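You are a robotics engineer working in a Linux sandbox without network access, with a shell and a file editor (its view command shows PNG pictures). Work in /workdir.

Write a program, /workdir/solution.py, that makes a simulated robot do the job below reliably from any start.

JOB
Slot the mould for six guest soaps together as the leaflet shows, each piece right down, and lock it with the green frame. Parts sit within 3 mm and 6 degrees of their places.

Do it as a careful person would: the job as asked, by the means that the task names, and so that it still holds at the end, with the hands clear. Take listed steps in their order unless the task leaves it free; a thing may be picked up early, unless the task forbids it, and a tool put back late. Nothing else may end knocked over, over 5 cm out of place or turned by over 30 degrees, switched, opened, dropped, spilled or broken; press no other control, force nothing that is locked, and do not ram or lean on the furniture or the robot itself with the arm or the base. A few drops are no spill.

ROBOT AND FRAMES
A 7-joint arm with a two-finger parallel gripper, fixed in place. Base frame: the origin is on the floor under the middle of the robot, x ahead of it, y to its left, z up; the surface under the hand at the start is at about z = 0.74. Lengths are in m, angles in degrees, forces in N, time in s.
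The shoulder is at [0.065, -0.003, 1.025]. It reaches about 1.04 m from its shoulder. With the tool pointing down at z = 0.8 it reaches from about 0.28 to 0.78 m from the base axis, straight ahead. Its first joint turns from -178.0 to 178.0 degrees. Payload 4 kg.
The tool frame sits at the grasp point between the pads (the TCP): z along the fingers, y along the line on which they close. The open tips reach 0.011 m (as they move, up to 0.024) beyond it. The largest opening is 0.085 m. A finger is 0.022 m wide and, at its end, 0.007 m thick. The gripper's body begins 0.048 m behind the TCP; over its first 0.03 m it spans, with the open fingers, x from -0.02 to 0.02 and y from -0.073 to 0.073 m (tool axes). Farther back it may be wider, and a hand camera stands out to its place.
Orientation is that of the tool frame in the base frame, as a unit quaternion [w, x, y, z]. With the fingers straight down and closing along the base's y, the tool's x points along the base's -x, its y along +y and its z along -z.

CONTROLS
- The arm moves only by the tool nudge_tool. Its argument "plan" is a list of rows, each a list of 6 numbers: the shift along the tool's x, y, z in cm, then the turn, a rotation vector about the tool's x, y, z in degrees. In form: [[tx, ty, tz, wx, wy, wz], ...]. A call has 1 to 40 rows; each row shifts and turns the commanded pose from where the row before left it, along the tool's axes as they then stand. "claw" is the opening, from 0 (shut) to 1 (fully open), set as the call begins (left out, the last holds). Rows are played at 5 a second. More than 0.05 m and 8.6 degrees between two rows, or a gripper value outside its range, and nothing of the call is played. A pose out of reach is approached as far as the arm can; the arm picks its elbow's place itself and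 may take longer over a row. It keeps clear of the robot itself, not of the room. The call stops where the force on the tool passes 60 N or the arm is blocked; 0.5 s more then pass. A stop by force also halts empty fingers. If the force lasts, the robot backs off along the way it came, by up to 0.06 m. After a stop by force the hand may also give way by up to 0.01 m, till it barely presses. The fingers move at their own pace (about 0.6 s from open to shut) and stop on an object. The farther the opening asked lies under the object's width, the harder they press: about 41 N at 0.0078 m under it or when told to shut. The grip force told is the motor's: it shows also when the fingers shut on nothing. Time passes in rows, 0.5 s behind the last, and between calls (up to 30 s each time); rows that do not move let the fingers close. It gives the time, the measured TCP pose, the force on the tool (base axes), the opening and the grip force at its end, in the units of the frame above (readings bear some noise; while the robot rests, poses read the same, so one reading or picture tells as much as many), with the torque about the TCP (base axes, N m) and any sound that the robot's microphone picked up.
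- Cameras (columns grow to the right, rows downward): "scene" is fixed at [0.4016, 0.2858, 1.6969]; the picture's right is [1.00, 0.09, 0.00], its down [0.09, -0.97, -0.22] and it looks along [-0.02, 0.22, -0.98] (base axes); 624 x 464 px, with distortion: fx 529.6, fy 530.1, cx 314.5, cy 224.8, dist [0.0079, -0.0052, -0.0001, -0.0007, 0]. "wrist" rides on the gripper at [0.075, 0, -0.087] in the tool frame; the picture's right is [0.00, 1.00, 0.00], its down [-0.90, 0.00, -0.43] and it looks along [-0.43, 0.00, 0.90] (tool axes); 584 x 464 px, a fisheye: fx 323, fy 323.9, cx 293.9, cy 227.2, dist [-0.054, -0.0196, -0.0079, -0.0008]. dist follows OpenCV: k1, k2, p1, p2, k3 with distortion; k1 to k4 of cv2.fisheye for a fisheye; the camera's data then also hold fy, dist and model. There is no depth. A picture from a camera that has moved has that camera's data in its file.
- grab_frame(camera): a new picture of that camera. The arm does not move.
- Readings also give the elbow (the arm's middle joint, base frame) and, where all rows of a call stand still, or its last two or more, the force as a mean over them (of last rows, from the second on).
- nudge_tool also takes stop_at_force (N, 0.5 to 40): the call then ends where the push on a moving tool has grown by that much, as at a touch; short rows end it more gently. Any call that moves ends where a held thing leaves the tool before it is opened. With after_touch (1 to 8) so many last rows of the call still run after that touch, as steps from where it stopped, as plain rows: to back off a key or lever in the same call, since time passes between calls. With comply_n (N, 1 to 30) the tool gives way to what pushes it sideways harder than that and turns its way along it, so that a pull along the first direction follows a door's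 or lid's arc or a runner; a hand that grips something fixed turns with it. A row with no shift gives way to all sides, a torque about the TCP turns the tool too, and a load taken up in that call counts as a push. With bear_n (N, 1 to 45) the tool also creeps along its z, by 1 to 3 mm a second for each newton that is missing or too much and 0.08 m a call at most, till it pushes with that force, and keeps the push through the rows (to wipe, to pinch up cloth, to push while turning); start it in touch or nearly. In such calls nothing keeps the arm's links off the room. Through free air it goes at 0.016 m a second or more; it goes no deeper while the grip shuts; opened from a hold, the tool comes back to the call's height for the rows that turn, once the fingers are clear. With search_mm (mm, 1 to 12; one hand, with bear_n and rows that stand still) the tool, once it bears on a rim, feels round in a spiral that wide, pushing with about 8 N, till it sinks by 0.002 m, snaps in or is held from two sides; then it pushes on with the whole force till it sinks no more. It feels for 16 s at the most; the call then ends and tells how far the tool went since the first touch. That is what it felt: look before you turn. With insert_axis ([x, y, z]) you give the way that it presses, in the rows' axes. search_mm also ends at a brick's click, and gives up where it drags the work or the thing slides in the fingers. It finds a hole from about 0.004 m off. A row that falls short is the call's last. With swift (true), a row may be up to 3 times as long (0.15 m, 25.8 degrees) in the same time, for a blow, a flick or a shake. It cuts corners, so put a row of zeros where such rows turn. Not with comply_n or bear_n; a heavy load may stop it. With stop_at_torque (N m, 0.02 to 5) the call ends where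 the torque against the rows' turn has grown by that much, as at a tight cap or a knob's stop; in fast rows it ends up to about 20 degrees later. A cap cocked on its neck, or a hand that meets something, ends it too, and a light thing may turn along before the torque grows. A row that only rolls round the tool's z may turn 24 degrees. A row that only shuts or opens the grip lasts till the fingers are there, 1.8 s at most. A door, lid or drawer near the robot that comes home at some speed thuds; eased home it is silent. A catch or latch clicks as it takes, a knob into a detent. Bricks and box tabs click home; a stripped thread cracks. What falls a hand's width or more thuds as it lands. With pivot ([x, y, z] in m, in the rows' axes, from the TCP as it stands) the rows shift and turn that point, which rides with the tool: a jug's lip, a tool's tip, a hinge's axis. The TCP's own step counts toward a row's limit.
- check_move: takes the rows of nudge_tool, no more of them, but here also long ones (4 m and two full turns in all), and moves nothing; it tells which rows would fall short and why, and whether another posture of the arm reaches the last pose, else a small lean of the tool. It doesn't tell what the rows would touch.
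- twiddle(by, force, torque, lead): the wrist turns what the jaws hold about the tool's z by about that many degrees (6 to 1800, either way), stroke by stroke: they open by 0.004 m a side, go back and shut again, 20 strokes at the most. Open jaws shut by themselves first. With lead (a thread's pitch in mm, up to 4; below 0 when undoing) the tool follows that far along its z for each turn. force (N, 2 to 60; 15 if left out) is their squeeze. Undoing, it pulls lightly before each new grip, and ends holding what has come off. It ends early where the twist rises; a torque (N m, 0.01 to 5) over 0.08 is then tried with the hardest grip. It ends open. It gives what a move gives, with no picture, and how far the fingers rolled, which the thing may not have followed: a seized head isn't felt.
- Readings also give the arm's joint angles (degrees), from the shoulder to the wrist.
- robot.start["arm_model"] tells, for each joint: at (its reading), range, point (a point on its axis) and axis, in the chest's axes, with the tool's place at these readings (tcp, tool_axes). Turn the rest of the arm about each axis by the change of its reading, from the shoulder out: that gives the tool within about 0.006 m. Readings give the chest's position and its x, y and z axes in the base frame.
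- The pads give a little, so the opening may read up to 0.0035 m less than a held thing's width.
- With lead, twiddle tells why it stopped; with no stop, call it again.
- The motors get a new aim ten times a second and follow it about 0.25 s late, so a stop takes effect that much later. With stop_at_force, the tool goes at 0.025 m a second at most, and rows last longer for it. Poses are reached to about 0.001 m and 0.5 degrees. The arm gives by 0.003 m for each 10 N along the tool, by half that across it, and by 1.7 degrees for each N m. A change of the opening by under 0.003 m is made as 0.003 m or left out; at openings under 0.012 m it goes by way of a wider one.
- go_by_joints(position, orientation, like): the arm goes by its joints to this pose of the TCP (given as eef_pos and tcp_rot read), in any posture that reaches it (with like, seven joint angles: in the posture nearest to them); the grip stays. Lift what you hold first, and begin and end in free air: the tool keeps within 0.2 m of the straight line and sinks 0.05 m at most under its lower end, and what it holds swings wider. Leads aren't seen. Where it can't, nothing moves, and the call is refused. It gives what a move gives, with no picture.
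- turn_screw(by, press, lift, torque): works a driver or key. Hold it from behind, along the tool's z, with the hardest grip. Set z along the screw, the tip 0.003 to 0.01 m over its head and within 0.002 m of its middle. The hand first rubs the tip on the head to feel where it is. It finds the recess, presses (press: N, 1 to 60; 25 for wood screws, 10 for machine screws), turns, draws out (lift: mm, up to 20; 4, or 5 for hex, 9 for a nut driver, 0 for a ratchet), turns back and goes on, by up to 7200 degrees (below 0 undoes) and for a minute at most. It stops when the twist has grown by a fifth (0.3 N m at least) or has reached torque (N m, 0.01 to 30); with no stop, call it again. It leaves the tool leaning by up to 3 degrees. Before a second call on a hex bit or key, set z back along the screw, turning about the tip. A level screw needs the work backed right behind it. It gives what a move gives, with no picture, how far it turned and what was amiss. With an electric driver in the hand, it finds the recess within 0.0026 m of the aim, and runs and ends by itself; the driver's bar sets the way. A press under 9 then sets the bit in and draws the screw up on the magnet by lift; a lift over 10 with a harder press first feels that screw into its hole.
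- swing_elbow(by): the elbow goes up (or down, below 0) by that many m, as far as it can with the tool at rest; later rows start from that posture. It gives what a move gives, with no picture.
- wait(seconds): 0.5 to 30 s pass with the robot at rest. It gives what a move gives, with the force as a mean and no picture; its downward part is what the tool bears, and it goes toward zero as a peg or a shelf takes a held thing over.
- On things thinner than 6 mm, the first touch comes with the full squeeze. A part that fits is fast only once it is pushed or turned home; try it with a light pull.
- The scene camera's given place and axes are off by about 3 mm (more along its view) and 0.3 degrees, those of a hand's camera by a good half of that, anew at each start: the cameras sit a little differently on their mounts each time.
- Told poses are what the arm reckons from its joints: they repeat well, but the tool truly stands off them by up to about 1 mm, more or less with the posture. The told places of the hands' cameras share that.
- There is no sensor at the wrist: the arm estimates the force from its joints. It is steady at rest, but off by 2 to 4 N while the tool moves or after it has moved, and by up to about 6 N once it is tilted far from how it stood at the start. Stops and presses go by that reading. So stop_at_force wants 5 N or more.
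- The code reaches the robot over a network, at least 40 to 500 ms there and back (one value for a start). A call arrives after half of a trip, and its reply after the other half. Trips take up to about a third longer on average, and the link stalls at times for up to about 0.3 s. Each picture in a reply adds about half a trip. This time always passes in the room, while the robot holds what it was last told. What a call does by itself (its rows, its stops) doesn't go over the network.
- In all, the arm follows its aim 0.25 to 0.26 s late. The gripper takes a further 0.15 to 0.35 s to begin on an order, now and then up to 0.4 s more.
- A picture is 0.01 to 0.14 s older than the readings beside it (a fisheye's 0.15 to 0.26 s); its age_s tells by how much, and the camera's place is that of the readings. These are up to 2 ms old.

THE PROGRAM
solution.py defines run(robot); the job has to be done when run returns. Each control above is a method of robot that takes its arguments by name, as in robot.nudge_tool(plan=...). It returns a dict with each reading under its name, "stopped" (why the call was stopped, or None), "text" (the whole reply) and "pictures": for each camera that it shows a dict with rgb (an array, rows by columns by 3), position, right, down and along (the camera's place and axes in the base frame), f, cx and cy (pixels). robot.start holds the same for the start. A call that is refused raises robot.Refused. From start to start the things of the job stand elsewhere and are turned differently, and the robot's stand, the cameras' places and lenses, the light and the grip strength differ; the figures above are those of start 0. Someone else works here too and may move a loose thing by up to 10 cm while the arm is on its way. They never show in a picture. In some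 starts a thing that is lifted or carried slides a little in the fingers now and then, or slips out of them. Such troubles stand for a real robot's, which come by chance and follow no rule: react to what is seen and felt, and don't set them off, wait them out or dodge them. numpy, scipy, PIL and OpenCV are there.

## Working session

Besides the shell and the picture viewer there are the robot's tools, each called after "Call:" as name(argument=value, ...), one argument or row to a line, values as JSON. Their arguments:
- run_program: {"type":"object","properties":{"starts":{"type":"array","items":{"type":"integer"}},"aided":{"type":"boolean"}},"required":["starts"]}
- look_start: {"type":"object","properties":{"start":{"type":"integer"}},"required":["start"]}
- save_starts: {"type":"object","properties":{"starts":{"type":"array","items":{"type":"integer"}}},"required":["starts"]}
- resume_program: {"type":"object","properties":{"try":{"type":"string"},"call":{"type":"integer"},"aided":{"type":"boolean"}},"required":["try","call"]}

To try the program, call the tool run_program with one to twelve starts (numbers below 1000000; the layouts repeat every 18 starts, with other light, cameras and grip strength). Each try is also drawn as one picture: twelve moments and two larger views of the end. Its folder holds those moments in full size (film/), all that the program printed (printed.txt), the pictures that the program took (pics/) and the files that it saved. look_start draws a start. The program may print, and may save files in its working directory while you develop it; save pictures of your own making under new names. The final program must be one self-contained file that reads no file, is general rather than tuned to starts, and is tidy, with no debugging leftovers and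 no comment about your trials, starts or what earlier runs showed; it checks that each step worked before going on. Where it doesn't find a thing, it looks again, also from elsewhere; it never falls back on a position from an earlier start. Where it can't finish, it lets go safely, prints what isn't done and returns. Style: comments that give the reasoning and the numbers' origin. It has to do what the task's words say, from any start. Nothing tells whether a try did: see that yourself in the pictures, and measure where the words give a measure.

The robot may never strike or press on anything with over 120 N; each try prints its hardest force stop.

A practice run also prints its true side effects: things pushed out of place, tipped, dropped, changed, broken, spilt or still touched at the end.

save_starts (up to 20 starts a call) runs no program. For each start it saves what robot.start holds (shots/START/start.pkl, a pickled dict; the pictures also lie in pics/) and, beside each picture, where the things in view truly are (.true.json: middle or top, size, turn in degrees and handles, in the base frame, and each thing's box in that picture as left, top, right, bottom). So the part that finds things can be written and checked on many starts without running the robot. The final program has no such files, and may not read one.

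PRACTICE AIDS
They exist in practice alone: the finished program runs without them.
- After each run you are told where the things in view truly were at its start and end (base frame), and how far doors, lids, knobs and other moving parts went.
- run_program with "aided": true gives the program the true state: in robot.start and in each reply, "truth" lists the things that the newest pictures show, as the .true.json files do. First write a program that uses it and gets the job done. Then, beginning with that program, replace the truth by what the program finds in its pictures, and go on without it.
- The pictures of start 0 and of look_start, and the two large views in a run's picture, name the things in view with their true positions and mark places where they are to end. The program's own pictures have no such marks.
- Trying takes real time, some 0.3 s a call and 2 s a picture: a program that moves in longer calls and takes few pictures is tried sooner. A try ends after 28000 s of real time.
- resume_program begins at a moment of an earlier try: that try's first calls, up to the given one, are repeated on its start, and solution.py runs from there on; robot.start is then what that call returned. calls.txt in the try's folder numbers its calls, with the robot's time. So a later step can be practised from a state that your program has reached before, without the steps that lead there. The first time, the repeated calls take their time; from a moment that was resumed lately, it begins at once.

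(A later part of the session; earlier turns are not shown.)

```bash
cd /workdir; cat dev/p4_place.py
```

```text
# ---------------------------------------------------------------- the work place

# The leaflet's steps 2 to 6, with the seats in the base's axes.
STEPS = [(SIDE, [pose(yaw=a) @ pose(0, -0.0464, 0.008) for a in (0, 180)]),
         (END, [pose(x, 0, 0.016, yaw=90) for x in (0.089, -0.089)]),
         (SHORT, [pose(x, 0, 0.016, yaw=90) for x in (0.029, -0.029)]),
         (LONG, [pose(z=0.016)]),
         (FRAME, [pose(z=0.053)])]
ORDER = [shape for shape, _ in STEPS]

ON_TABLE = spread(5, 5, 0.4, 0.1, 0.1, 3)
IN_RACK = spread(3, 3, 0.5, 0.5, 0.1, 1)
IN_MOULD = spread(0.3, 0.5, 0.15, 0.7, 0.1, 0.4)
PLAY = spread(1.2, 1.5, 0, 0, 0, 1.5)
SLACK = spread(0.15, 0.15, 0.15, 0.02, 0.02, 0.02)     # between the told places of two hand pictures
GAP = 1.5 * MM        # between the hand and other things: the errors of arm and camera together
TIPPED = pose(z=0.0005, roll=7)       # a side pushed past its balance rests so on its groove's outer rim


class Unfinished(Exception):
    """The job cannot go on."""


def within(A, B, limits):
    return (np.abs(gap(A, B)) < limits).all()


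class Workplace:
    """Where everything is, and the looking that keeps this true.

    A piece is in stock (at its home: a rack, or the table for the frame), held, seated, missing (not
    seen since it fell or was moved) or a stray (seen, but lying anyhow).
    """

    def __init__(self, robot):
        self.arm, self.scene = Arm(robot), Scene()
        self.rng = np.random.default_rng(0)
        origin = pose(z=TABLE_Z)
        self.base, self.frame = Body(BASE, origin), Body(FRAME, origin)
        long_rack, short_rack = self.racks = [Body(LONG_RACK, origin), Body(SHORT_RACK, origin)]
        self.pieces = [Body(shape, pose(0, y, 0.006), long_rack)
                       for shape, y in ((SIDE, 0), (SIDE, -0.044), (LONG, 0.044))]
        self.pieces += [Body(shape, pose(x, y, 0.006), short_rack)
                        for shape, y in ((END, -0.023), (SHORT, 0.023)) for x in (0.061, -0.061)]
        self.pieces.append(self.frame)
        self.scene.bodies = [self.base] + self.racks + self.pieces
        self.homes, self.seats, self.missing, self.strays = {}, {}, [], []

    def family(self, body):
        return [b for b in self.scene.bodies if body in b.chain()]

    def others(self, body):
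        return [b for b in self.scene.bodies if body not in b.chain()]

    def clear(self, shape, place, others, margin=GAP):
        return not any(clash(shape, place, other.shape, other.world(), margin) for other in others)

    def sides(self):
        return [piece for piece in self.seats if piece.shape is SIDE]

    def free_seats(self, shape):
        """The empty seats for a kind of piece, each way round that it fits: a side's grooves face inwards."""
        taken = [seat[:3, 3] for piece, seat in self.seats.items() if piece.shape is shape]
        return [[seat @ pose(yaw=turn) for turn in ((0,) if shape is SIDE else (0, 180))]
                for seat in STEPS[ORDER.index(shape)][1] if all(apart(seat[:3, 3], t) > 0.01 for t in taken)]

    def tipped(self, piece):
        """Whether this is a side whose top is farther out than its groove's play explains."""
        top = apply(inv(self.seats[piece]) @ piece.local, piece.shape.high * [0, 0, 1])
        return piece.shape is SIDE and top[1] < -4 * MM

    def sits(self, piece, seat):
        """Whether a piece is right down in a seat: within the job's 3 mm, less what a picture may err by."""
        off = inv(self.base.local @ seat) @ piece.world()
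        rise = (apply(off, piece.shape.points) - piece.shape.points)[:, 2].max()
        return rise < 2.3 * MM and within(np.eye(4), off, spread(3, 3, 3, 10, 3, 3))

    def beliefs(self, body):
        """How far a thing on the table, and each piece seated in it, may stand from where it was last seen."""
        free = {body: (ON_TABLE, level(body.local, TABLE_Z))}
        for piece, seat in self.seats.items():
            if piece.parent is body:
                expected = seat @ twist(np.clip(gap(seat, piece.local), -PLAY, PLAY))
                free[piece] = (IN_MOULD, expected @ TIPPED if self.tipped(piece) else expected)
        return free

    def follow_side(self, view, side):
        """A side that no longer matches the picture has probably been tipped, or has fallen back."""
        share, before = self.scene.match(view, [side]), side.local
        if share < 0.6:
            side.local = self.seats[side] @ pose(roll=3.5)
            self.scene.search(view, side, spread(1.2, 0.8, 0, 5, 0, 0))
            self.scene.fit([view], {side: IN_MOULD}, radii=(2.5, 1.5))
            if self.scene.match(view, [side]) < max(share + 0.2, 0.6):
                side.local = before
            else:  #DBG
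                say("   side refit %.2f" % share, mmdeg(gap(before, side.local)))  #DBG

    def settle(self, view, body, reach=6, turn=2.5, least=0.5):
        """Fit a thing that lies within reach (mm) and turn of its last place; tells whether it is there."""
        before = {b: b.local for b in self.family(body)}
        self.scene.search(view, body, spread(reach, reach, 0, 0, 0, turn))
        self.scene.fit([view], {body: self.beliefs(body)[body]}, radii=(4, 3))
        for side in self.sides() if body is self.base else ():
            self.follow_side(view, side)
        self.scene.fit([view], self.beliefs(body), radii=(2.5, 2, 1.5, 1.5))
        # A rack's own edges are faint, so it is judged by what stands in it.
        share = self.scene.match(view, [b for b in before if b not in self.racks])
        say("   settle", body.shape.name, "match %.2f" % share, "moved", mmdeg(gap(before[body], body.local)))  #DBG
        snap(self, view, "settle")  #DBG
        # The base may be in its place although pieces have been knocked out of it.
        there = share >= least or body is self.base and self.scene.match(view, [body]) >= 0.6
        if not there:
            for b, local in before.items():
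                b.local = local
        return there

    def overhead(self, T, height=0.16, turn=0):
        """A tool pose from which the hand camera looks down on this place, from its far side."""
        x, y = T[:2, 3] - self.arm.shoulder[:2]
        return self.arm.within_reach(pose(*T[:2, 3], TABLE_Z + height, yaw=np.arctan2(y, x) / DEG + turn) @ FLIP)

    def look_round(self, T, height=0.16):
        """Pictures of a place from three sides."""
        views = []
        for turn in (-90, 0, 90):
            self.arm.travel(self.overhead(T, height, turn))
            views.append(self.arm.look())
        return views

    def survey(self):
        """Pictures of the whole work place: from where the arm is, then with the arm out to either side."""
        fixed = self.arm.look("scene")
        yield fixed
        eye, along = fixed.told[:3, 3], fixed.told[:3, 2]
        x, y, _ = eye + along * (TABLE_Z - eye[2]) / along[2] - self.arm.shoulder
        for aside in (-30, 30, 0):
            self.arm.travel(pose(*self.arm.shoulder[:2], TABLE_Z + 0.28, yaw=np.arctan2(y, x) / DEG + aside)
                            @ pose(x=0.45, pitch=-25) @ FLIP)
            yield from (self.arm.look("scene"), self.arm.look())

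    def in_range(self, point):
        return 0.25 < apart(point, self.arm.shoulder) < 0.85

    def find(self, body):
        """Find a thing anywhere on the table by its colours, and make sure of it by its edges from close by."""
        for view in self.survey():
            for score, place in self.scene.sweep(view, body):
                say("   sweep", body.shape.name, "%.2f" % score, place[:2, 3], "%.0f" % heading(place))  #DBG
                if score > 0.2 and self.in_range(place[:3, 3]):
                    # The base looks the same turned by half a turn, but its seats are known by their side.
                    turned = body is self.base and abs(wrap(heading(place) - heading(body.local))) > 90
                    body.local = place @ pose(yaw=180 * turned)
                    self.arm.travel(self.overhead(place))
                    if self.settle(self.arm.look(), body, reach=14, turn=5):
                        self.homes[body] = body.local
                        return
        raise Unfinished(f"the {body.shape.name} was not found")

    def calibrate(self):
        """Fit the hand camera's seat: only with the right one does the base stay put as the hand turns."""
        for _ in range(3):
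            self.scene.mount = np.zeros(6)
            self.find(self.base)
            views = self.look_round(self.base.local, 0.14)
            if self.settle(views[1], self.base):
                self.scene.fit(views, self.beliefs(self.base), radii=(7, 5, 4, 3, 2, 1.5, 1.5),
                               mount=spread(2, 2, 2, 0.2, 0.2, 0.2), slack=SLACK)
                say("mount", mmdeg(self.scene.mount), [round(self.scene.match(v, [self.base]), 2) for v in views])  #DBG
                if min(self.scene.match(view, [self.base]) for view in views) > 0.6:
                    return
        raise Unfinished("the hand camera's pictures of the base do not agree")

    def take_stock(self, rack):
        """Find a rack, then each piece in it by itself, and which way round it stands."""
        self.find(rack)
        view = self.arm.look()
        for piece in self.family(rack)[1:]:
            place, tries = piece.world(), []
            piece.parent = None
            for turn in (0, 180) if piece.shape is SIDE else (0,):
                piece.local = place @ pose(yaw=turn)
                self.scene.search(view, piece, spread(6, 2, 0, 0, 0, 0.7))
                self.scene.fit([view], {piece: IN_RACK})
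                tries.append((self.scene.match(view, [piece]), piece.local))
            share, piece.local = max(tries, key=lambda t: t[0])
            self.homes[piece] = level(piece.local, place[2, 3]) if share > 0.5 else place
            say("   stock", piece.shape.name, [round(t[0], 2) for t in tries], mmdeg(gap(place, piece.local)), vs_truth(self, piece, view))  #DBG
        snap(self, view, "stock")  #DBG

    def audit(self, views, fresh=None):
        """Check the mould in these pictures; a piece that is not right down in its seat counts as missing."""
        if not self.settle(views[1], self.base, least=0.4):
            self.find(self.base)
            views = self.look_round(self.base.local)
        free = self.beliefs(self.base)
        if fresh is not None:
            free[fresh] = (spread(2, 2, 3, 2, 2, 1), self.seats[fresh])
        self.scene.fit(views, free, radii=(6, 4, 3, 2, 1.5, 1.5), slack=SLACK)
        if fresh is not None: say("CHECK", fresh.shape.name, mmdeg(gap(self.seats[fresh], fresh.local)), vs_truth(self, fresh, views[1]))  #DBG
        say("AUDIT", np.array([max(self.scene.match(v, [p]) for v in views) for p in self.seats]), "lean", np.array([mmdeg(gap(self.seats[p], p.local))[3] for p in self.sides()]))  #DBG
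        for v in views: snap(self, v, "check")  #DBG
        for piece in [p for p, seat in self.seats.items()
                      if not self.sits(p, seat) or max(self.scene.match(view, [p]) for view in views) < 0.4]:
            self.lose(piece)

    # ------------------------------------------------------------ pieces that have gone astray

    def lose(self, piece):
        """Strike a piece from the scene; the search for it begins at its last place."""
        say("LOSE", piece.shape.name)  #DBG
        piece.local, piece.parent = piece.world(self.arm.tool), None
        self.scene.bodies.remove(piece)
        self.seats.pop(piece, None)
        self.strays = [p for p in self.strays if p is not piece]
        self.missing.append(piece)

    def make_out(self, piece, guesses, views, least):
        """Fit a missing piece from these poses, each turned over in all ways; tells whether it is there."""
        shape, last, tries = piece.shape, piece.local, [(0, piece.local)]
        middle = pose(z=shape.boxes[:, 1, 2].min() / 2 if shape is FRAME else shape.middle[2])
        self.scene.bodies.append(piece)
        for guess, yaw, roll in product(guesses, (0, 180), (0, 180)):
            piece.local = guess @ middle @ pose(yaw=yaw, roll=roll) @ inv(middle)
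            self.scene.fit(views, {piece: spread(6, 6, 6, 6, 6, 6)}, radii=(8, 6, 4, 3, 2, 1.5, 1.5))
            shares = [self.scene.match(view, [piece], (0, 1) if shape is FRAME else (0, 2)) for view in views]
            # One picture may be blocked. A piece that looks the same either way up is taken as upright.
            tries.append((np.average(np.sort(shares), weights=(0.3, 1, 1)) + 0.03 * piece.local[2, 2], piece.local))
        share, piece.local = max(tries, key=lambda t: t[0])
        say("   make out", shape.name, np.array([t[0] for t in tries[1:]]), describe(piece), vs_truth(self, piece, views[1]))  #DBG
        for v in views: snap(self, v, "stray")  #DBG
        if share < least:
            self.scene.bodies.remove(piece)
            piece.local = last
            return False
        self.regain(piece)
        return True

    def recheck(self, views, spot):
        """A falling piece may have knocked the loose ones round this spot."""
        for piece in self.pieces:
            if piece.parent is None and piece not in self.missing and apart(piece.local[:3, 3], spot) < 0.1:
                self.scene.fit(views, {piece: spread(2, 2, 0.5, 3, 0.5, 1)}, radii=(4, 3, 2, 1.5))
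                say("   recheck", piece.shape.name, np.array([self.scene.match(view, [piece]) for view in views]))  #DBG
                if max(self.scene.match(view, [piece]) for view in views) < 0.35:
                    self.lose(piece)

    def locate(self):
        """Look for the piece that went missing last: at its last place, then at the patches of its colour
        near and far. Tells whether it, or another one that was missing, has been found."""
        shape, searched = self.missing[-1].shape, []
        near = [apply(self.missing[-1].local, shape.middle)]
        far = (patch for view in self.survey() if view.on_hand
               for patch in Traces(self.scene, view, shape.hue).patches(shape))
        leads = (lead for lead in chain(near, far)
                 if self.in_range(lead) and all(apart(lead, spot) > 0.04 for spot in searched))
        for lead in islice(leads, 10):
            searched.append(lead)
            views = self.look_round(pose(*lead), 0.17)
            self.recheck(views, lead)
            for piece in self.missing[::-1]:
                # A pose that is some millimetres off can still match by half, so a quick guess must do better.
                guesses = [piece.local] if apart(piece.local[:3, 3], lead) < 0.1 else []
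                if self.make_out(piece, guesses, views, least=0.75):
                    return True
                traces = [Traces(self.scene, view, piece.shape.hue) for view in views]
                patches = traces[1].patches(piece.shape)
                say("   patches", piece.shape.name, lead[:2], np.array(patches)[:, :2].round(3).tolist() if patches else None)  #DBG
                near += patches
                close = [patch for patch in patches if apart(patch, lead) < 0.13]
                guesses += [hunt(traces, piece.shape, patch, self.rng) for patch in close[:1] + close[:3]]
                if self.make_out(piece, guesses, views, least=0.55):
                    return True
        return False

    def regain(self, piece):
        """Tell whether a piece that has been found is seated, in stock, or a stray."""
        self.missing.remove(piece)
        seat = next((s for s in chain(*self.free_seats(piece.shape)) if self.sits(piece, s)), None)
        if piece is self.frame and within(level(piece.local, TABLE_Z), piece.local, spread(1, 1, 2, 2, 2, 1)):
            self.homes[piece] = piece.local
        elif seat is not None:
            self.seats[piece] = seat
            piece.local, piece.parent = inv(self.base.local) @ piece.local, self.base
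        elif not any(within(self.homes[piece] @ pose(yaw=turn), piece.local, spread(20, 3, 2.5, 12, 2, 3))
                     for turn in (0, 180)):
            self.strays.append(piece)
            # The fit may have sunk it a little into what it lies on, which would leave no room for the tips.
            lifts = [raised(piece.local, lift * MM) for lift in np.arange(0, 3, 0.25)]
            lifts = [place for place in lifts if piece.shape.lowest(place) > TABLE_Z] or lifts[-1:]
            piece.local = next((place for place in lifts if self.clear(piece.shape, place, self.others(piece), -0.4 * MM)),
                               lifts[0])
        say("RECOVERED", piece.shape.name, "seated" if piece in self.seats else "stray" if piece in self.strays else "stock")  #DBG
```

```bash
cd /workdir; cat dev/p5_plan.py
```

```text
# ---------------------------------------------------------------- planning

OPEN = 0.026          # leaves 6 mm round the thickest grip and still fits into a cell of the mould
SPARE = 0.014         # of the arm's length is kept in hand, so that the elbow never locks straight


class Fit:
    """How a kind of piece is held and how it enters the mould; lengths are given in mm.

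    grips: places for the TCP; thickness: what the pads close on; half: how far its ends are from its
    middle; rims: heights over its seat at which it can be caught; lead: how far it is shifted lengthwise
    to bring one end clear; guide and marks: the parts that receive it, and where; lean: the hand's best
    lean; release: the height at which it is let go; leeway: how exactly it sits between the pads.
    """

    def __init__(self, grips, thickness, half, rims, lead, guide=None, marks=(), lean=0, release=-1.5,
                 leeway=spread(0.25, 0.7, 1.2, 0.05, 0.3, 0.3)):
        self.grips, self.guide, self.lean, self.leeway = grips, guide, lean, leeway
        self.thickness, self.half, self.lead, self.release = np.multiply([thickness, half, lead, release], MM)
        self.rims, self.marks = np.multiply(rims, MM), np.multiply(marks, MM)


GROOVES = [(44.7, 0, 47), (-44.7, 0, 47)]
FITS = {
    # The pads span the side's ledge.
    SIDE: Fit([pose(0, -0.0025, 0.053)], 12.8, 99.8, [8], 1.5),
    # These two slide the last bit by themselves, since pressing them askew would lever the light sides out.
    END: Fit([pose(z=0.045)], 7.6, 44.7, [47], 0.45, SIDE, GROOVES, release=2.5),
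    SHORT: Fit([pose(z=0.045)], 3.9, 44.7, [47], 0.45, SIDE, GROOVES, release=2.5),
    # With the hand leaning, its camera sees past the long divider to the slots under it.
    LONG: Fit([pose(z=0.045)], 3.9, 84.2, [47, 23], 1.2, SHORT, [(29, 0, 35), (-29, 0, 35)], lean=15),
    # Held by a tab, so high that the inner finger stays above the mould's end. It fits round the mould,
    # so it is shifted the other way.
    FRAME: Fit([pose(s * 0.1059, 0, 0.037, yaw=90) for s in (1, -1)], 9.6, 101.1, [10], -1.2, SIDE,
               [(x, y, 10) for x in (100, -100) for y in (50, -50)], leeway=spread(1.5, 0.7, 2, 2, 2, 0.7)),
}


def holds(shape, most=15):
    """Tool poses on an upright piece, with their lean: leaning about the closing line lends the arm reach."""
    return [(grip @ pose(yaw=turn, pitch=lean) @ FLIP, lean) for grip in FITS[shape].grips
            for turn in (0, 180) for lean in sorted(range(-most, most + 1, 5), key=abs)]


# A way to take a stray. Its tool poses, in the piece's axes: where the open fingers go, where they shut,
# and where they are once the pads have squared the piece up.
Grasp = namedtuple("Grasp", "cost entry shut squared opening width")


def stations(half):
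    """Places along an edge of this half length at which the 22 mm wide pads lie on it whole."""
    count = int((half - 0.009) / 0.014)
    return np.arange(-count, count + 1) * 0.014


@lru_cache(maxsize=None)
def face_grasps(shape, edge=0, leans=(0, 20, -20, 40, -40, 55, -55)):
    """Grasps on a plate's faces, over its top edge (0), an end (90, -90) or its bottom edge (180).

    The hand is too bulky to come in level at a plate that lies flat. So it may come in askew, with one
    finger 3 mm under the edge, and scoop the edge up before it shuts.
    """
    half, reach = (shape.high[0], shape.middle[2])[::-1 if edge % 180 else 1]
    width, rim = FITS[shape].thickness, pose(z=shape.middle[2], pitch=edge) @ pose(z=reach)
    styles = [(0, OPEN, 0), (0, width + 0.008, 2)] + [(skew, 0.03, abs(skew) / 10) for skew in (15, -15, 30, -30)]
    grasps = []
    for along, lean, turn in product(stations(half), leans, (0, 180)):
        line, tool = rim @ pose(x=along, pitch=lean), pose(yaw=turn) @ FLIP
        for (skew, opening, cost), depth in product(styles, (0.024, 0.016, 0.013)):
            back = finger_reach(opening) - depth
            squared = entry = line @ pose(0, shape.middle[1], back) @ tool
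            if skew:
                aside = np.sign(skew) * (shape.high[1] + 0.003 - opening / 2)
                entry = line @ pose(roll=skew) @ pose(0, aside, back) @ tool
            grasps.append(Grasp(cost + abs(along) * 100 + abs(lean) / 10 + (0.024 - depth) * 500,
                                entry, pose(y=-0.5 * MM * skew) @ entry, squared, opening, width))
    return grasps


def top_grasps(shape, **options):
    """Grasps after which a plate can be stood upright. An end is the same either way up."""
    over = pose(z=shape.high[2], pitch=180)
    grasps = face_grasps(shape, **options)
    return grasps + [g._replace(entry=over @ g.entry, shut=over @ g.shut) for g in grasps if shape is END]


@lru_cache(maxsize=None)
def edge_grasps(shape, leans=(0,), overs=(0, -1), rooms=(14, 7)):
    """Grasps across a plate's edges, with the tips so many mm past its far face and so much room between."""
    half, face, width = shape.high
    grasps = []
    for along, side, turn, lean, over, room in product(stations(half), (0, 180), (0, 180), leans, overs, rooms):
        hold = (pose(along, 0, width / 2, yaw=side, roll=-90) @ pose(pitch=lean)
                @ pose(z=finger_reach(width) - face - over * MM, yaw=turn) @ FLIP)
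        grasps.append(Grasp(abs(along) * 100 + abs(lean) / 10 - over - room / 5, hold, hold, hold, width + room * MM, width))
    return grasps


def frame_grasps():
    """Grasps on the frame's tabs, and for where it hangs askew over the mould, on its long bars."""
    width = FITS[FRAME].thickness
    grasps = [Grasp(abs(lean) / 5 + 500 * back, *[hold @ pose(z=-back)] * 3, OPEN, width)
              for hold, lean in holds(FRAME, most=35) for back in (0, 0.006, 0.011)]
    for along, side, skew, turn in product((0, 0.05, -0.05), (1, -1), (0, 20, -20), (0, 180)):
        line, tool = pose(along, side * 0.0562, 0.006), pose(z=0.021, yaw=turn) @ FLIP
        grasps.append(Grasp(10 + abs(along) * 50 + abs(skew) / 10, *[line @ pose(roll=skew) @ tool] * 2, line @ tool, OPEN, width))
    return grasps


def lying(shape, up):
    """A plate with its middle over the origin and its y axis up (1) or down (-1).
    A side that lies on its ledge, 39 mm from its bottom edge, slants."""
    slant = np.arctan2(shape.low[1] + shape.high[1], 0.039) / DEG * (up > 0)
    T = pose(pitch=slant) @ pose(yaw=90, roll=90 * up) @ pose(z=-shape.middle[2])
    return raised(T, -shape.lowest(T))


def laid(shape, grasp):
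    """The stances in which a plate in this grasp comes nearest to lying flat, with the hand 40 degrees up."""
    stances = []
    for T in lying(shape, 1), lying(shape, -1):
        x, y, z = (T @ grasp.squared)[:3, 2]
        if z < 0.2:
            bearing = pose(yaw=np.arctan2(y, x) / DEG)
            T = bearing @ pose(pitch=max(0, 40 + np.arcsin(z) / DEG)) @ inv(bearing) @ T
            stances.append(raised(T, -min(shape.lowest(T), gripper(round(grasp.width / MM)).lowest(T @ grasp.squared))))
    return stances


class Planner(Workplace):
    """Choices of grips and places, by reach and by room for the hand."""

    def strain(self, T):
        """0 for a tool pose that is easily reached; grows by 1 for each mm or degree too far."""
        return max(0, SPARE - self.arm.spare(T)) / MM + max(0, abs(self.arm.swivel(T)) - 150)

    def easily_reached(self, spot):
        return apart(spot, self.arm.shoulder) > 0.3 and self.arm.spare(pose(*spot, TRAVEL_Z) @ FLIP) > SPARE

    def seat_strain(self, shape, place, hold):
        return self.strain(raised(place @ hold, FITS[shape].rims[0] + 0.015))

    def plan(self, shape):
        """The piece of a kind, the hold on it and the seat that strain the arm least and turn the hand least."""
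        options = []
        stock = [piece for piece in self.pieces if piece.shape is shape and piece not in self.seats]
        for piece, (hold, lean), seat in product(stock, holds(shape), chain(*self.free_seats(shape))):
            start, end = raised(piece.world() @ hold, 0.04), self.base.local @ seat
            swivel = self.arm.swivel(start)
            cost = (5 * (self.strain(start) + self.seat_strain(shape, end, hold)) + abs(lean - FITS[shape].lean)
                    + 0.01 * (abs(swivel - self.arm.swivel(end @ hold)) + abs(swivel)))
            options.append((cost, piece, hold, seat))
        say("==", shape.name, "cost %.1f" % min(o[0] for o in options), "clock", self.arm.reading["clock"])  #DBG
        return min(options, key=lambda o: o[0])[1:]

    def easiest_hold(self, piece):
        def cost(hold, lean):
            above = raised(piece.world() @ hold, 0.04)
            return 5 * self.strain(above) + abs(lean) + 0.01 * abs(self.arm.swivel(above))
        return min(holds(piece.shape), key=lambda h: cost(*h))[0]

    def out_of_reach(self, place):
        """The worst strain that the empty seats would ask for with the base at this place."""
        return max([0] + [min(self.seat_strain(shape, place @ ways[0], hold) for hold, _ in holds(shape, most=10))
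                          for shape in ORDER for ways in self.free_seats(shape)])

    def room(self, shape, place, others):
        """The least gap in plan between a shape at this place and other things."""
        points, gaps = apply(place, shape.points[::4]), [np.inf]
        for other in others:
            there = apply(inv(other.world()), points)
            gaps.append(np.maximum(other.shape.low - there, there - other.shape.high)[:, :2].max(1).min())
        return min(gaps)

    def nearer_way(self):
        """The base's places half way along and at the end of the shortest free shift into reach."""
        x, y = self.arm.shoulder[:2] - self.base.local[:2, 3]
        fixed = [b for b in self.others(self.base) if b is not self.frame]
        for length, aside in product(np.arange(0.005, 0.2, 0.005), (0, 12, -12, 25, -25, 40, -40, 55, -55)):
            shift = pose(yaw=np.arctan2(y, x) / DEG + aside)[:3, 0] * length
            way = [pose(*shift * share) @ self.base.local for share in (0.5, 1)]
            if min(self.room(BASE, place, fixed) for place in way) > 4 * MM and self.out_of_reach(way[1]) == 0:
                return way
        raise Unfinished("the mould is out of reach and hemmed in")

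    # ------------------------------------------------------------ ways back for a stray

    def hand_fits(self, T, opening, others, backs=(0,)):
        """Whether the hand is clear of the table and of other things; the tips alone may touch."""
        hand = gripper(round(opening / MM))
        return (hand.lowest(T @ pose(z=-GAP)) > TABLE_Z + GAP - 0.3 * MM
                and all(self.clear(hand, T @ pose(z=-GAP - back), others) for back in backs))

    def workable(self, piece, place, grasps):
        """Those of the grasps with which the piece, and no other, can be taken at this place."""
        others = self.others(piece)
        everything, pieces = others + [Body(piece.shape, place)], [b for b in others if b in self.pieces]
        for grasp in grasps:
            entry = place @ grasp.entry
            # Within 25 degrees of level, the wrist and its cables would come too near the table.
            if (entry[2, 2] < -0.42 and self.hand_fits(entry, grasp.opening, []) and self.arm.manages(entry)
                    and self.hand_fits(entry, grasp.opening, everything, (0, 0.012, 0.03))
                    and self.hand_fits(place @ grasp.shut, grasp.width, others)
                    and self.clear(jaws(round(grasp.opening / MM)), entry, pieces, -MM)):
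                yield grasp

    def rests(self, piece, place):
        """Whether a plate would lie here undisturbed, its middle at least 5 mm within what bears it."""
        shape, others = piece.shape, self.others(piece)
        points = apply(place, shape.points)
        feet = points[points[:, 2] < points[:, 2].min() + 0.3 * MM] - [0, 0, MM]
        feet = feet[np.any([other.shape.holds(apply(inv(other.world()), feet)) for other in others], axis=0)]
        return (len(feet) > 2
                and cv2.pointPolygonTest(cv2.convexHull(np.float32(feet[:, :2] / MM)), place[:2, :3] @ shape.middle / MM
                                         + place[:2, 3] / MM, True) > 5
                and self.clear(shape, raised(place, 2 * GAP), others))

    def shelves(self, piece):
        """Places, drawn at random, at which a plate lies on a rack's rails or on the pieces in it, and
        stands out so far that it can be taken by its faces; the best first."""
        shape, found = piece.shape, []
        flat = lying(shape, np.sign(piece.local[2, 1]))
        grasps = sorted(top_grasps(shape, leans=(0,)), key=lambda g: g.cost)
        for rack in [self.racks[n % 2] for n in range(6000)]:
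            x, y, _ = self.rng.uniform(rack.shape.low, rack.shape.high)
            place = rack.local @ pose(x, y, self.rng.choice([0.018, 0.053]), yaw=self.rng.uniform(0, 360)) @ flat
            if self.rests(piece, place):
                # It may come to lie some 2 mm off in any direction.
                left, right = (place @ pose(x=off, z=-2 * MM) for off in (-2 * MM, 2 * MM))
                grasp = next(self.workable(piece, right, self.workable(piece, left, grasps)), None)
                if grasp is not None:
                    found.append((grasp.cost + 80 * place[2, 3], place))
            if len(found) == 12:
                break
        say("   shelves", np.sort([f[0] - 80 * TABLE_Z for f in found]))  #DBG
        return [place for _, place in sorted(found, key=lambda f: f[0])]

    def clearances(self):
        """A grid on the table, and for each node how many mm it is from any unknown thing."""
        grid = plan_grid(self.base.local[:2, 3])
        # Only the fixed camera looks down steeply enough not to see under the rims of things.
        views = [view for view in self.survey() if not view.on_hand]
        bare = np.max([self.scene.chart(view, grid, BLUE, TABLE_Z) for view in views], axis=0) > 0.5
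        eye = views[0].told[:3, 3]
        rays = np.c_[grid.reshape(-1, 2), np.full(bare.size, TABLE_Z)] - eye
        known = np.any([body.shape.hit(body.world(), eye, rays) < 1 for body in self.scene.bodies], axis=0)
        bare = cv2.medianBlur(bare | cv2.dilate(np.uint8(known).reshape(bare.shape), np.ones((7, 7))), 3)
        # The table's edge needs no berth: a strip of 21 mm beyond it counts as bare.
        outline = max(cv2.findContours(bare, cv2.RETR_EXTERNAL, cv2.CHAIN_APPROX_SIMPLE)[0], key=cv2.contourArea)
        beyond = cv2.dilate(1 - cv2.fillConvexPoly(0 * bare, cv2.convexHull(outline), 1), np.ones((3, 3)))
        bare |= beyond & (cv2.distanceTransform(beyond, cv2.DIST_L2, 5) * CELL < 0.024)
        return grid, np.uint8(np.minimum(cv2.distanceTransform(bare, cv2.DIST_L2, 5) * CELL / MM, 99))

    def bare_places(self, piece, stances, table, avoid=()):
        """Places on the bare table for a piece in one of these stances: roomy ones near its home first."""
        shape, home, grid, clearances, options = piece.shape, self.homes[piece], table[0], table[1].copy(), []
        # A plate needs room for the fingers at its edges.
        berth = 0.01 if shape is FRAME else 0.025
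        for other in self.others(piece) + list(avoid):
            corners = apply(other.world(), np.array(list(product(*zip(other.shape.low - berth, other.shape.high + berth)))))
            cv2.fillConvexPoly(clearances, cv2.convexHull(np.int32(np.rint((corners[:, :2] - grid[0, 0]) / CELL))), 0)
        for stance, turn in product(stances, range(-180, 180, 10)):
            turned = pose(z=TABLE_Z, yaw=heading(home) + turn) @ stance
            room = cv2.erode(clearances, np.uint8(stencil([apply(turned, shape.points)[:, :2]], 0)))[::2, ::2]
            # The fixed camera errs by about 5 mm; from 18 mm on, more room is no better.
            spots, lack = grid[::2, ::2][room > 5], 18 - np.minimum(room[room > 5], 18)
            costs = np.linalg.norm(spots - home[:2, 3], axis=1) + abs(turn) * 0.5 * MM + lack * 0.05
            options += zip(costs, spots, [turned] * len(spots))
        return (pose(*spot) @ turned for _, spot, turned in sorted(options, key=lambda o: o[0]) if self.easily_reached(spot))

    def routes(self, piece, avoid, misses):
        """Lots of grasps on a stray, each with the places to which they should take it, the best first.

        Taken over its top edge, a plate can be stood in its rack. One that lies flat is first taken by its
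        edges and laid on a shelf. One that can be taken in neither way is first laid flat on the table.
        """
        def some(grasps):
            # The more grasps have missed, the more is left to chance, so that none is tried for ever.
            grasps = sorted(grasps, key=lambda g: g.cost + self.rng.uniform(0, 1 + 5 * misses))
            grasps = list(islice(self.workable(piece, piece.local, grasps), 20))
            say("   grasps", np.array([g.cost for g in grasps]))  #DBG
            return grasps

        shape = piece.shape
        if shape is FRAME:
            if grasps := some(frame_grasps()):
                yield grasps, self.bare_places(piece, [np.eye(4)], self.clearances(), avoid)
            return
        yield some(top_grasps(shape)), [self.homes[piece] @ pose(yaw=turn) for turn in (0, 180)]
        if grasps := some(edge_grasps(shape)):
            yield grasps, self.shelves(piece)
        if grasps := some(chain(edge_grasps(shape, (0, 20, -20, 40, -40), (5, 0, -4)),
                                *(face_grasps(shape, edge) for edge in (0, 90, -90, 180)))):
            table = self.clearances()
            for grasp in grasps[:5]:
                yield [grasp], self.bare_places(piece, laid(shape, grasp), table)

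    def way_back(self, piece, avoid, misses):
        """A grasp on a stray, and a place for it that brings it nearer to being in stock."""
        others = self.others(piece)
        for grasps, places in self.routes(piece, avoid, misses):
            for place in islice(places, 100):
                for grasp in grasps:
                    tool = place @ grasp.squared
                    if self.arm.manages(tool) and self.hand_fits(tool, grasp.opening, others, (0, 0.02)):
                        return grasp, place
        return None, None

    def way_out(self, piece):
        """For a plate that is hemmed in: where the shut tips can press on its upper face, and the shortest
        free slide to a place on the table at which there is room for the fingers at its edges."""
        shape, place, others = piece.shape, piece.local, self.others(piece)
        if shape is FRAME or abs(place[2, 1]) < 0.55:
            return None, None
        up, (grid, clearances) = np.sign(place[2, 1]), self.clearances()
        flat = pose(*apply(place, shape.middle)[:2], TABLE_Z, yaw=heading(place) - 90) @ lying(shape, up)
        presses = []
        for lean, along, turn in product((0, 20, -20), sorted(stations(shape.high[0] / 2), key=abs), (90, -90, 0, 180)):
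            T = pose(*apply(place, [along, up * shape.high[1], shape.middle[2]]), heading(place) + turn, lean) @ FLIP
            # On a slope, the shut tips (22 by 14 mm) touch with a corner.
            T = raised(T, np.abs(place[:3, 1] @ T[:3, :2] / place[2, 1]) @ [0.011, 0.007]) @ pose(z=-finger_reach(0))
            if self.arm.manages(T) and self.hand_fits(T, 0, others, (0, 0.02)):
                presses.append(T)
        # For each bearing, the presses that have had room so far.
        ways = {heading(place) + bearing: presses for bearing in range(0, 360, 10)}
        for length, bearing in product(np.arange(0.01, 0.2, 0.01), ways):
            shift = pose(*pose(yaw=bearing)[:2, 0] * length)
            column, row = np.clip((apply(shift @ place, shape.points)[:, :2] - grid[0, 0]) / CELL, 0, len(grid) - 1).T
            # It may brush along what it touches.
            free = (ways[bearing] and clearances[row.astype(int), column.astype(int)].min() > 0
                    and self.clear(shape, raised(shift @ place, MM), others, -MM))
            ways[bearing] = [T for T in ways[bearing] if free and self.hand_fits(shift @ T, 0, others)]
            if (ways[bearing] and self.clear(shape, shift @ flat, others, -MM)
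                    and any(self.workable(piece, shift @ flat, edge_grasps(shape, (0, 20, -20), (0, -4), (16,))))):
                return ways[bearing][0], shift
        return None, None
```

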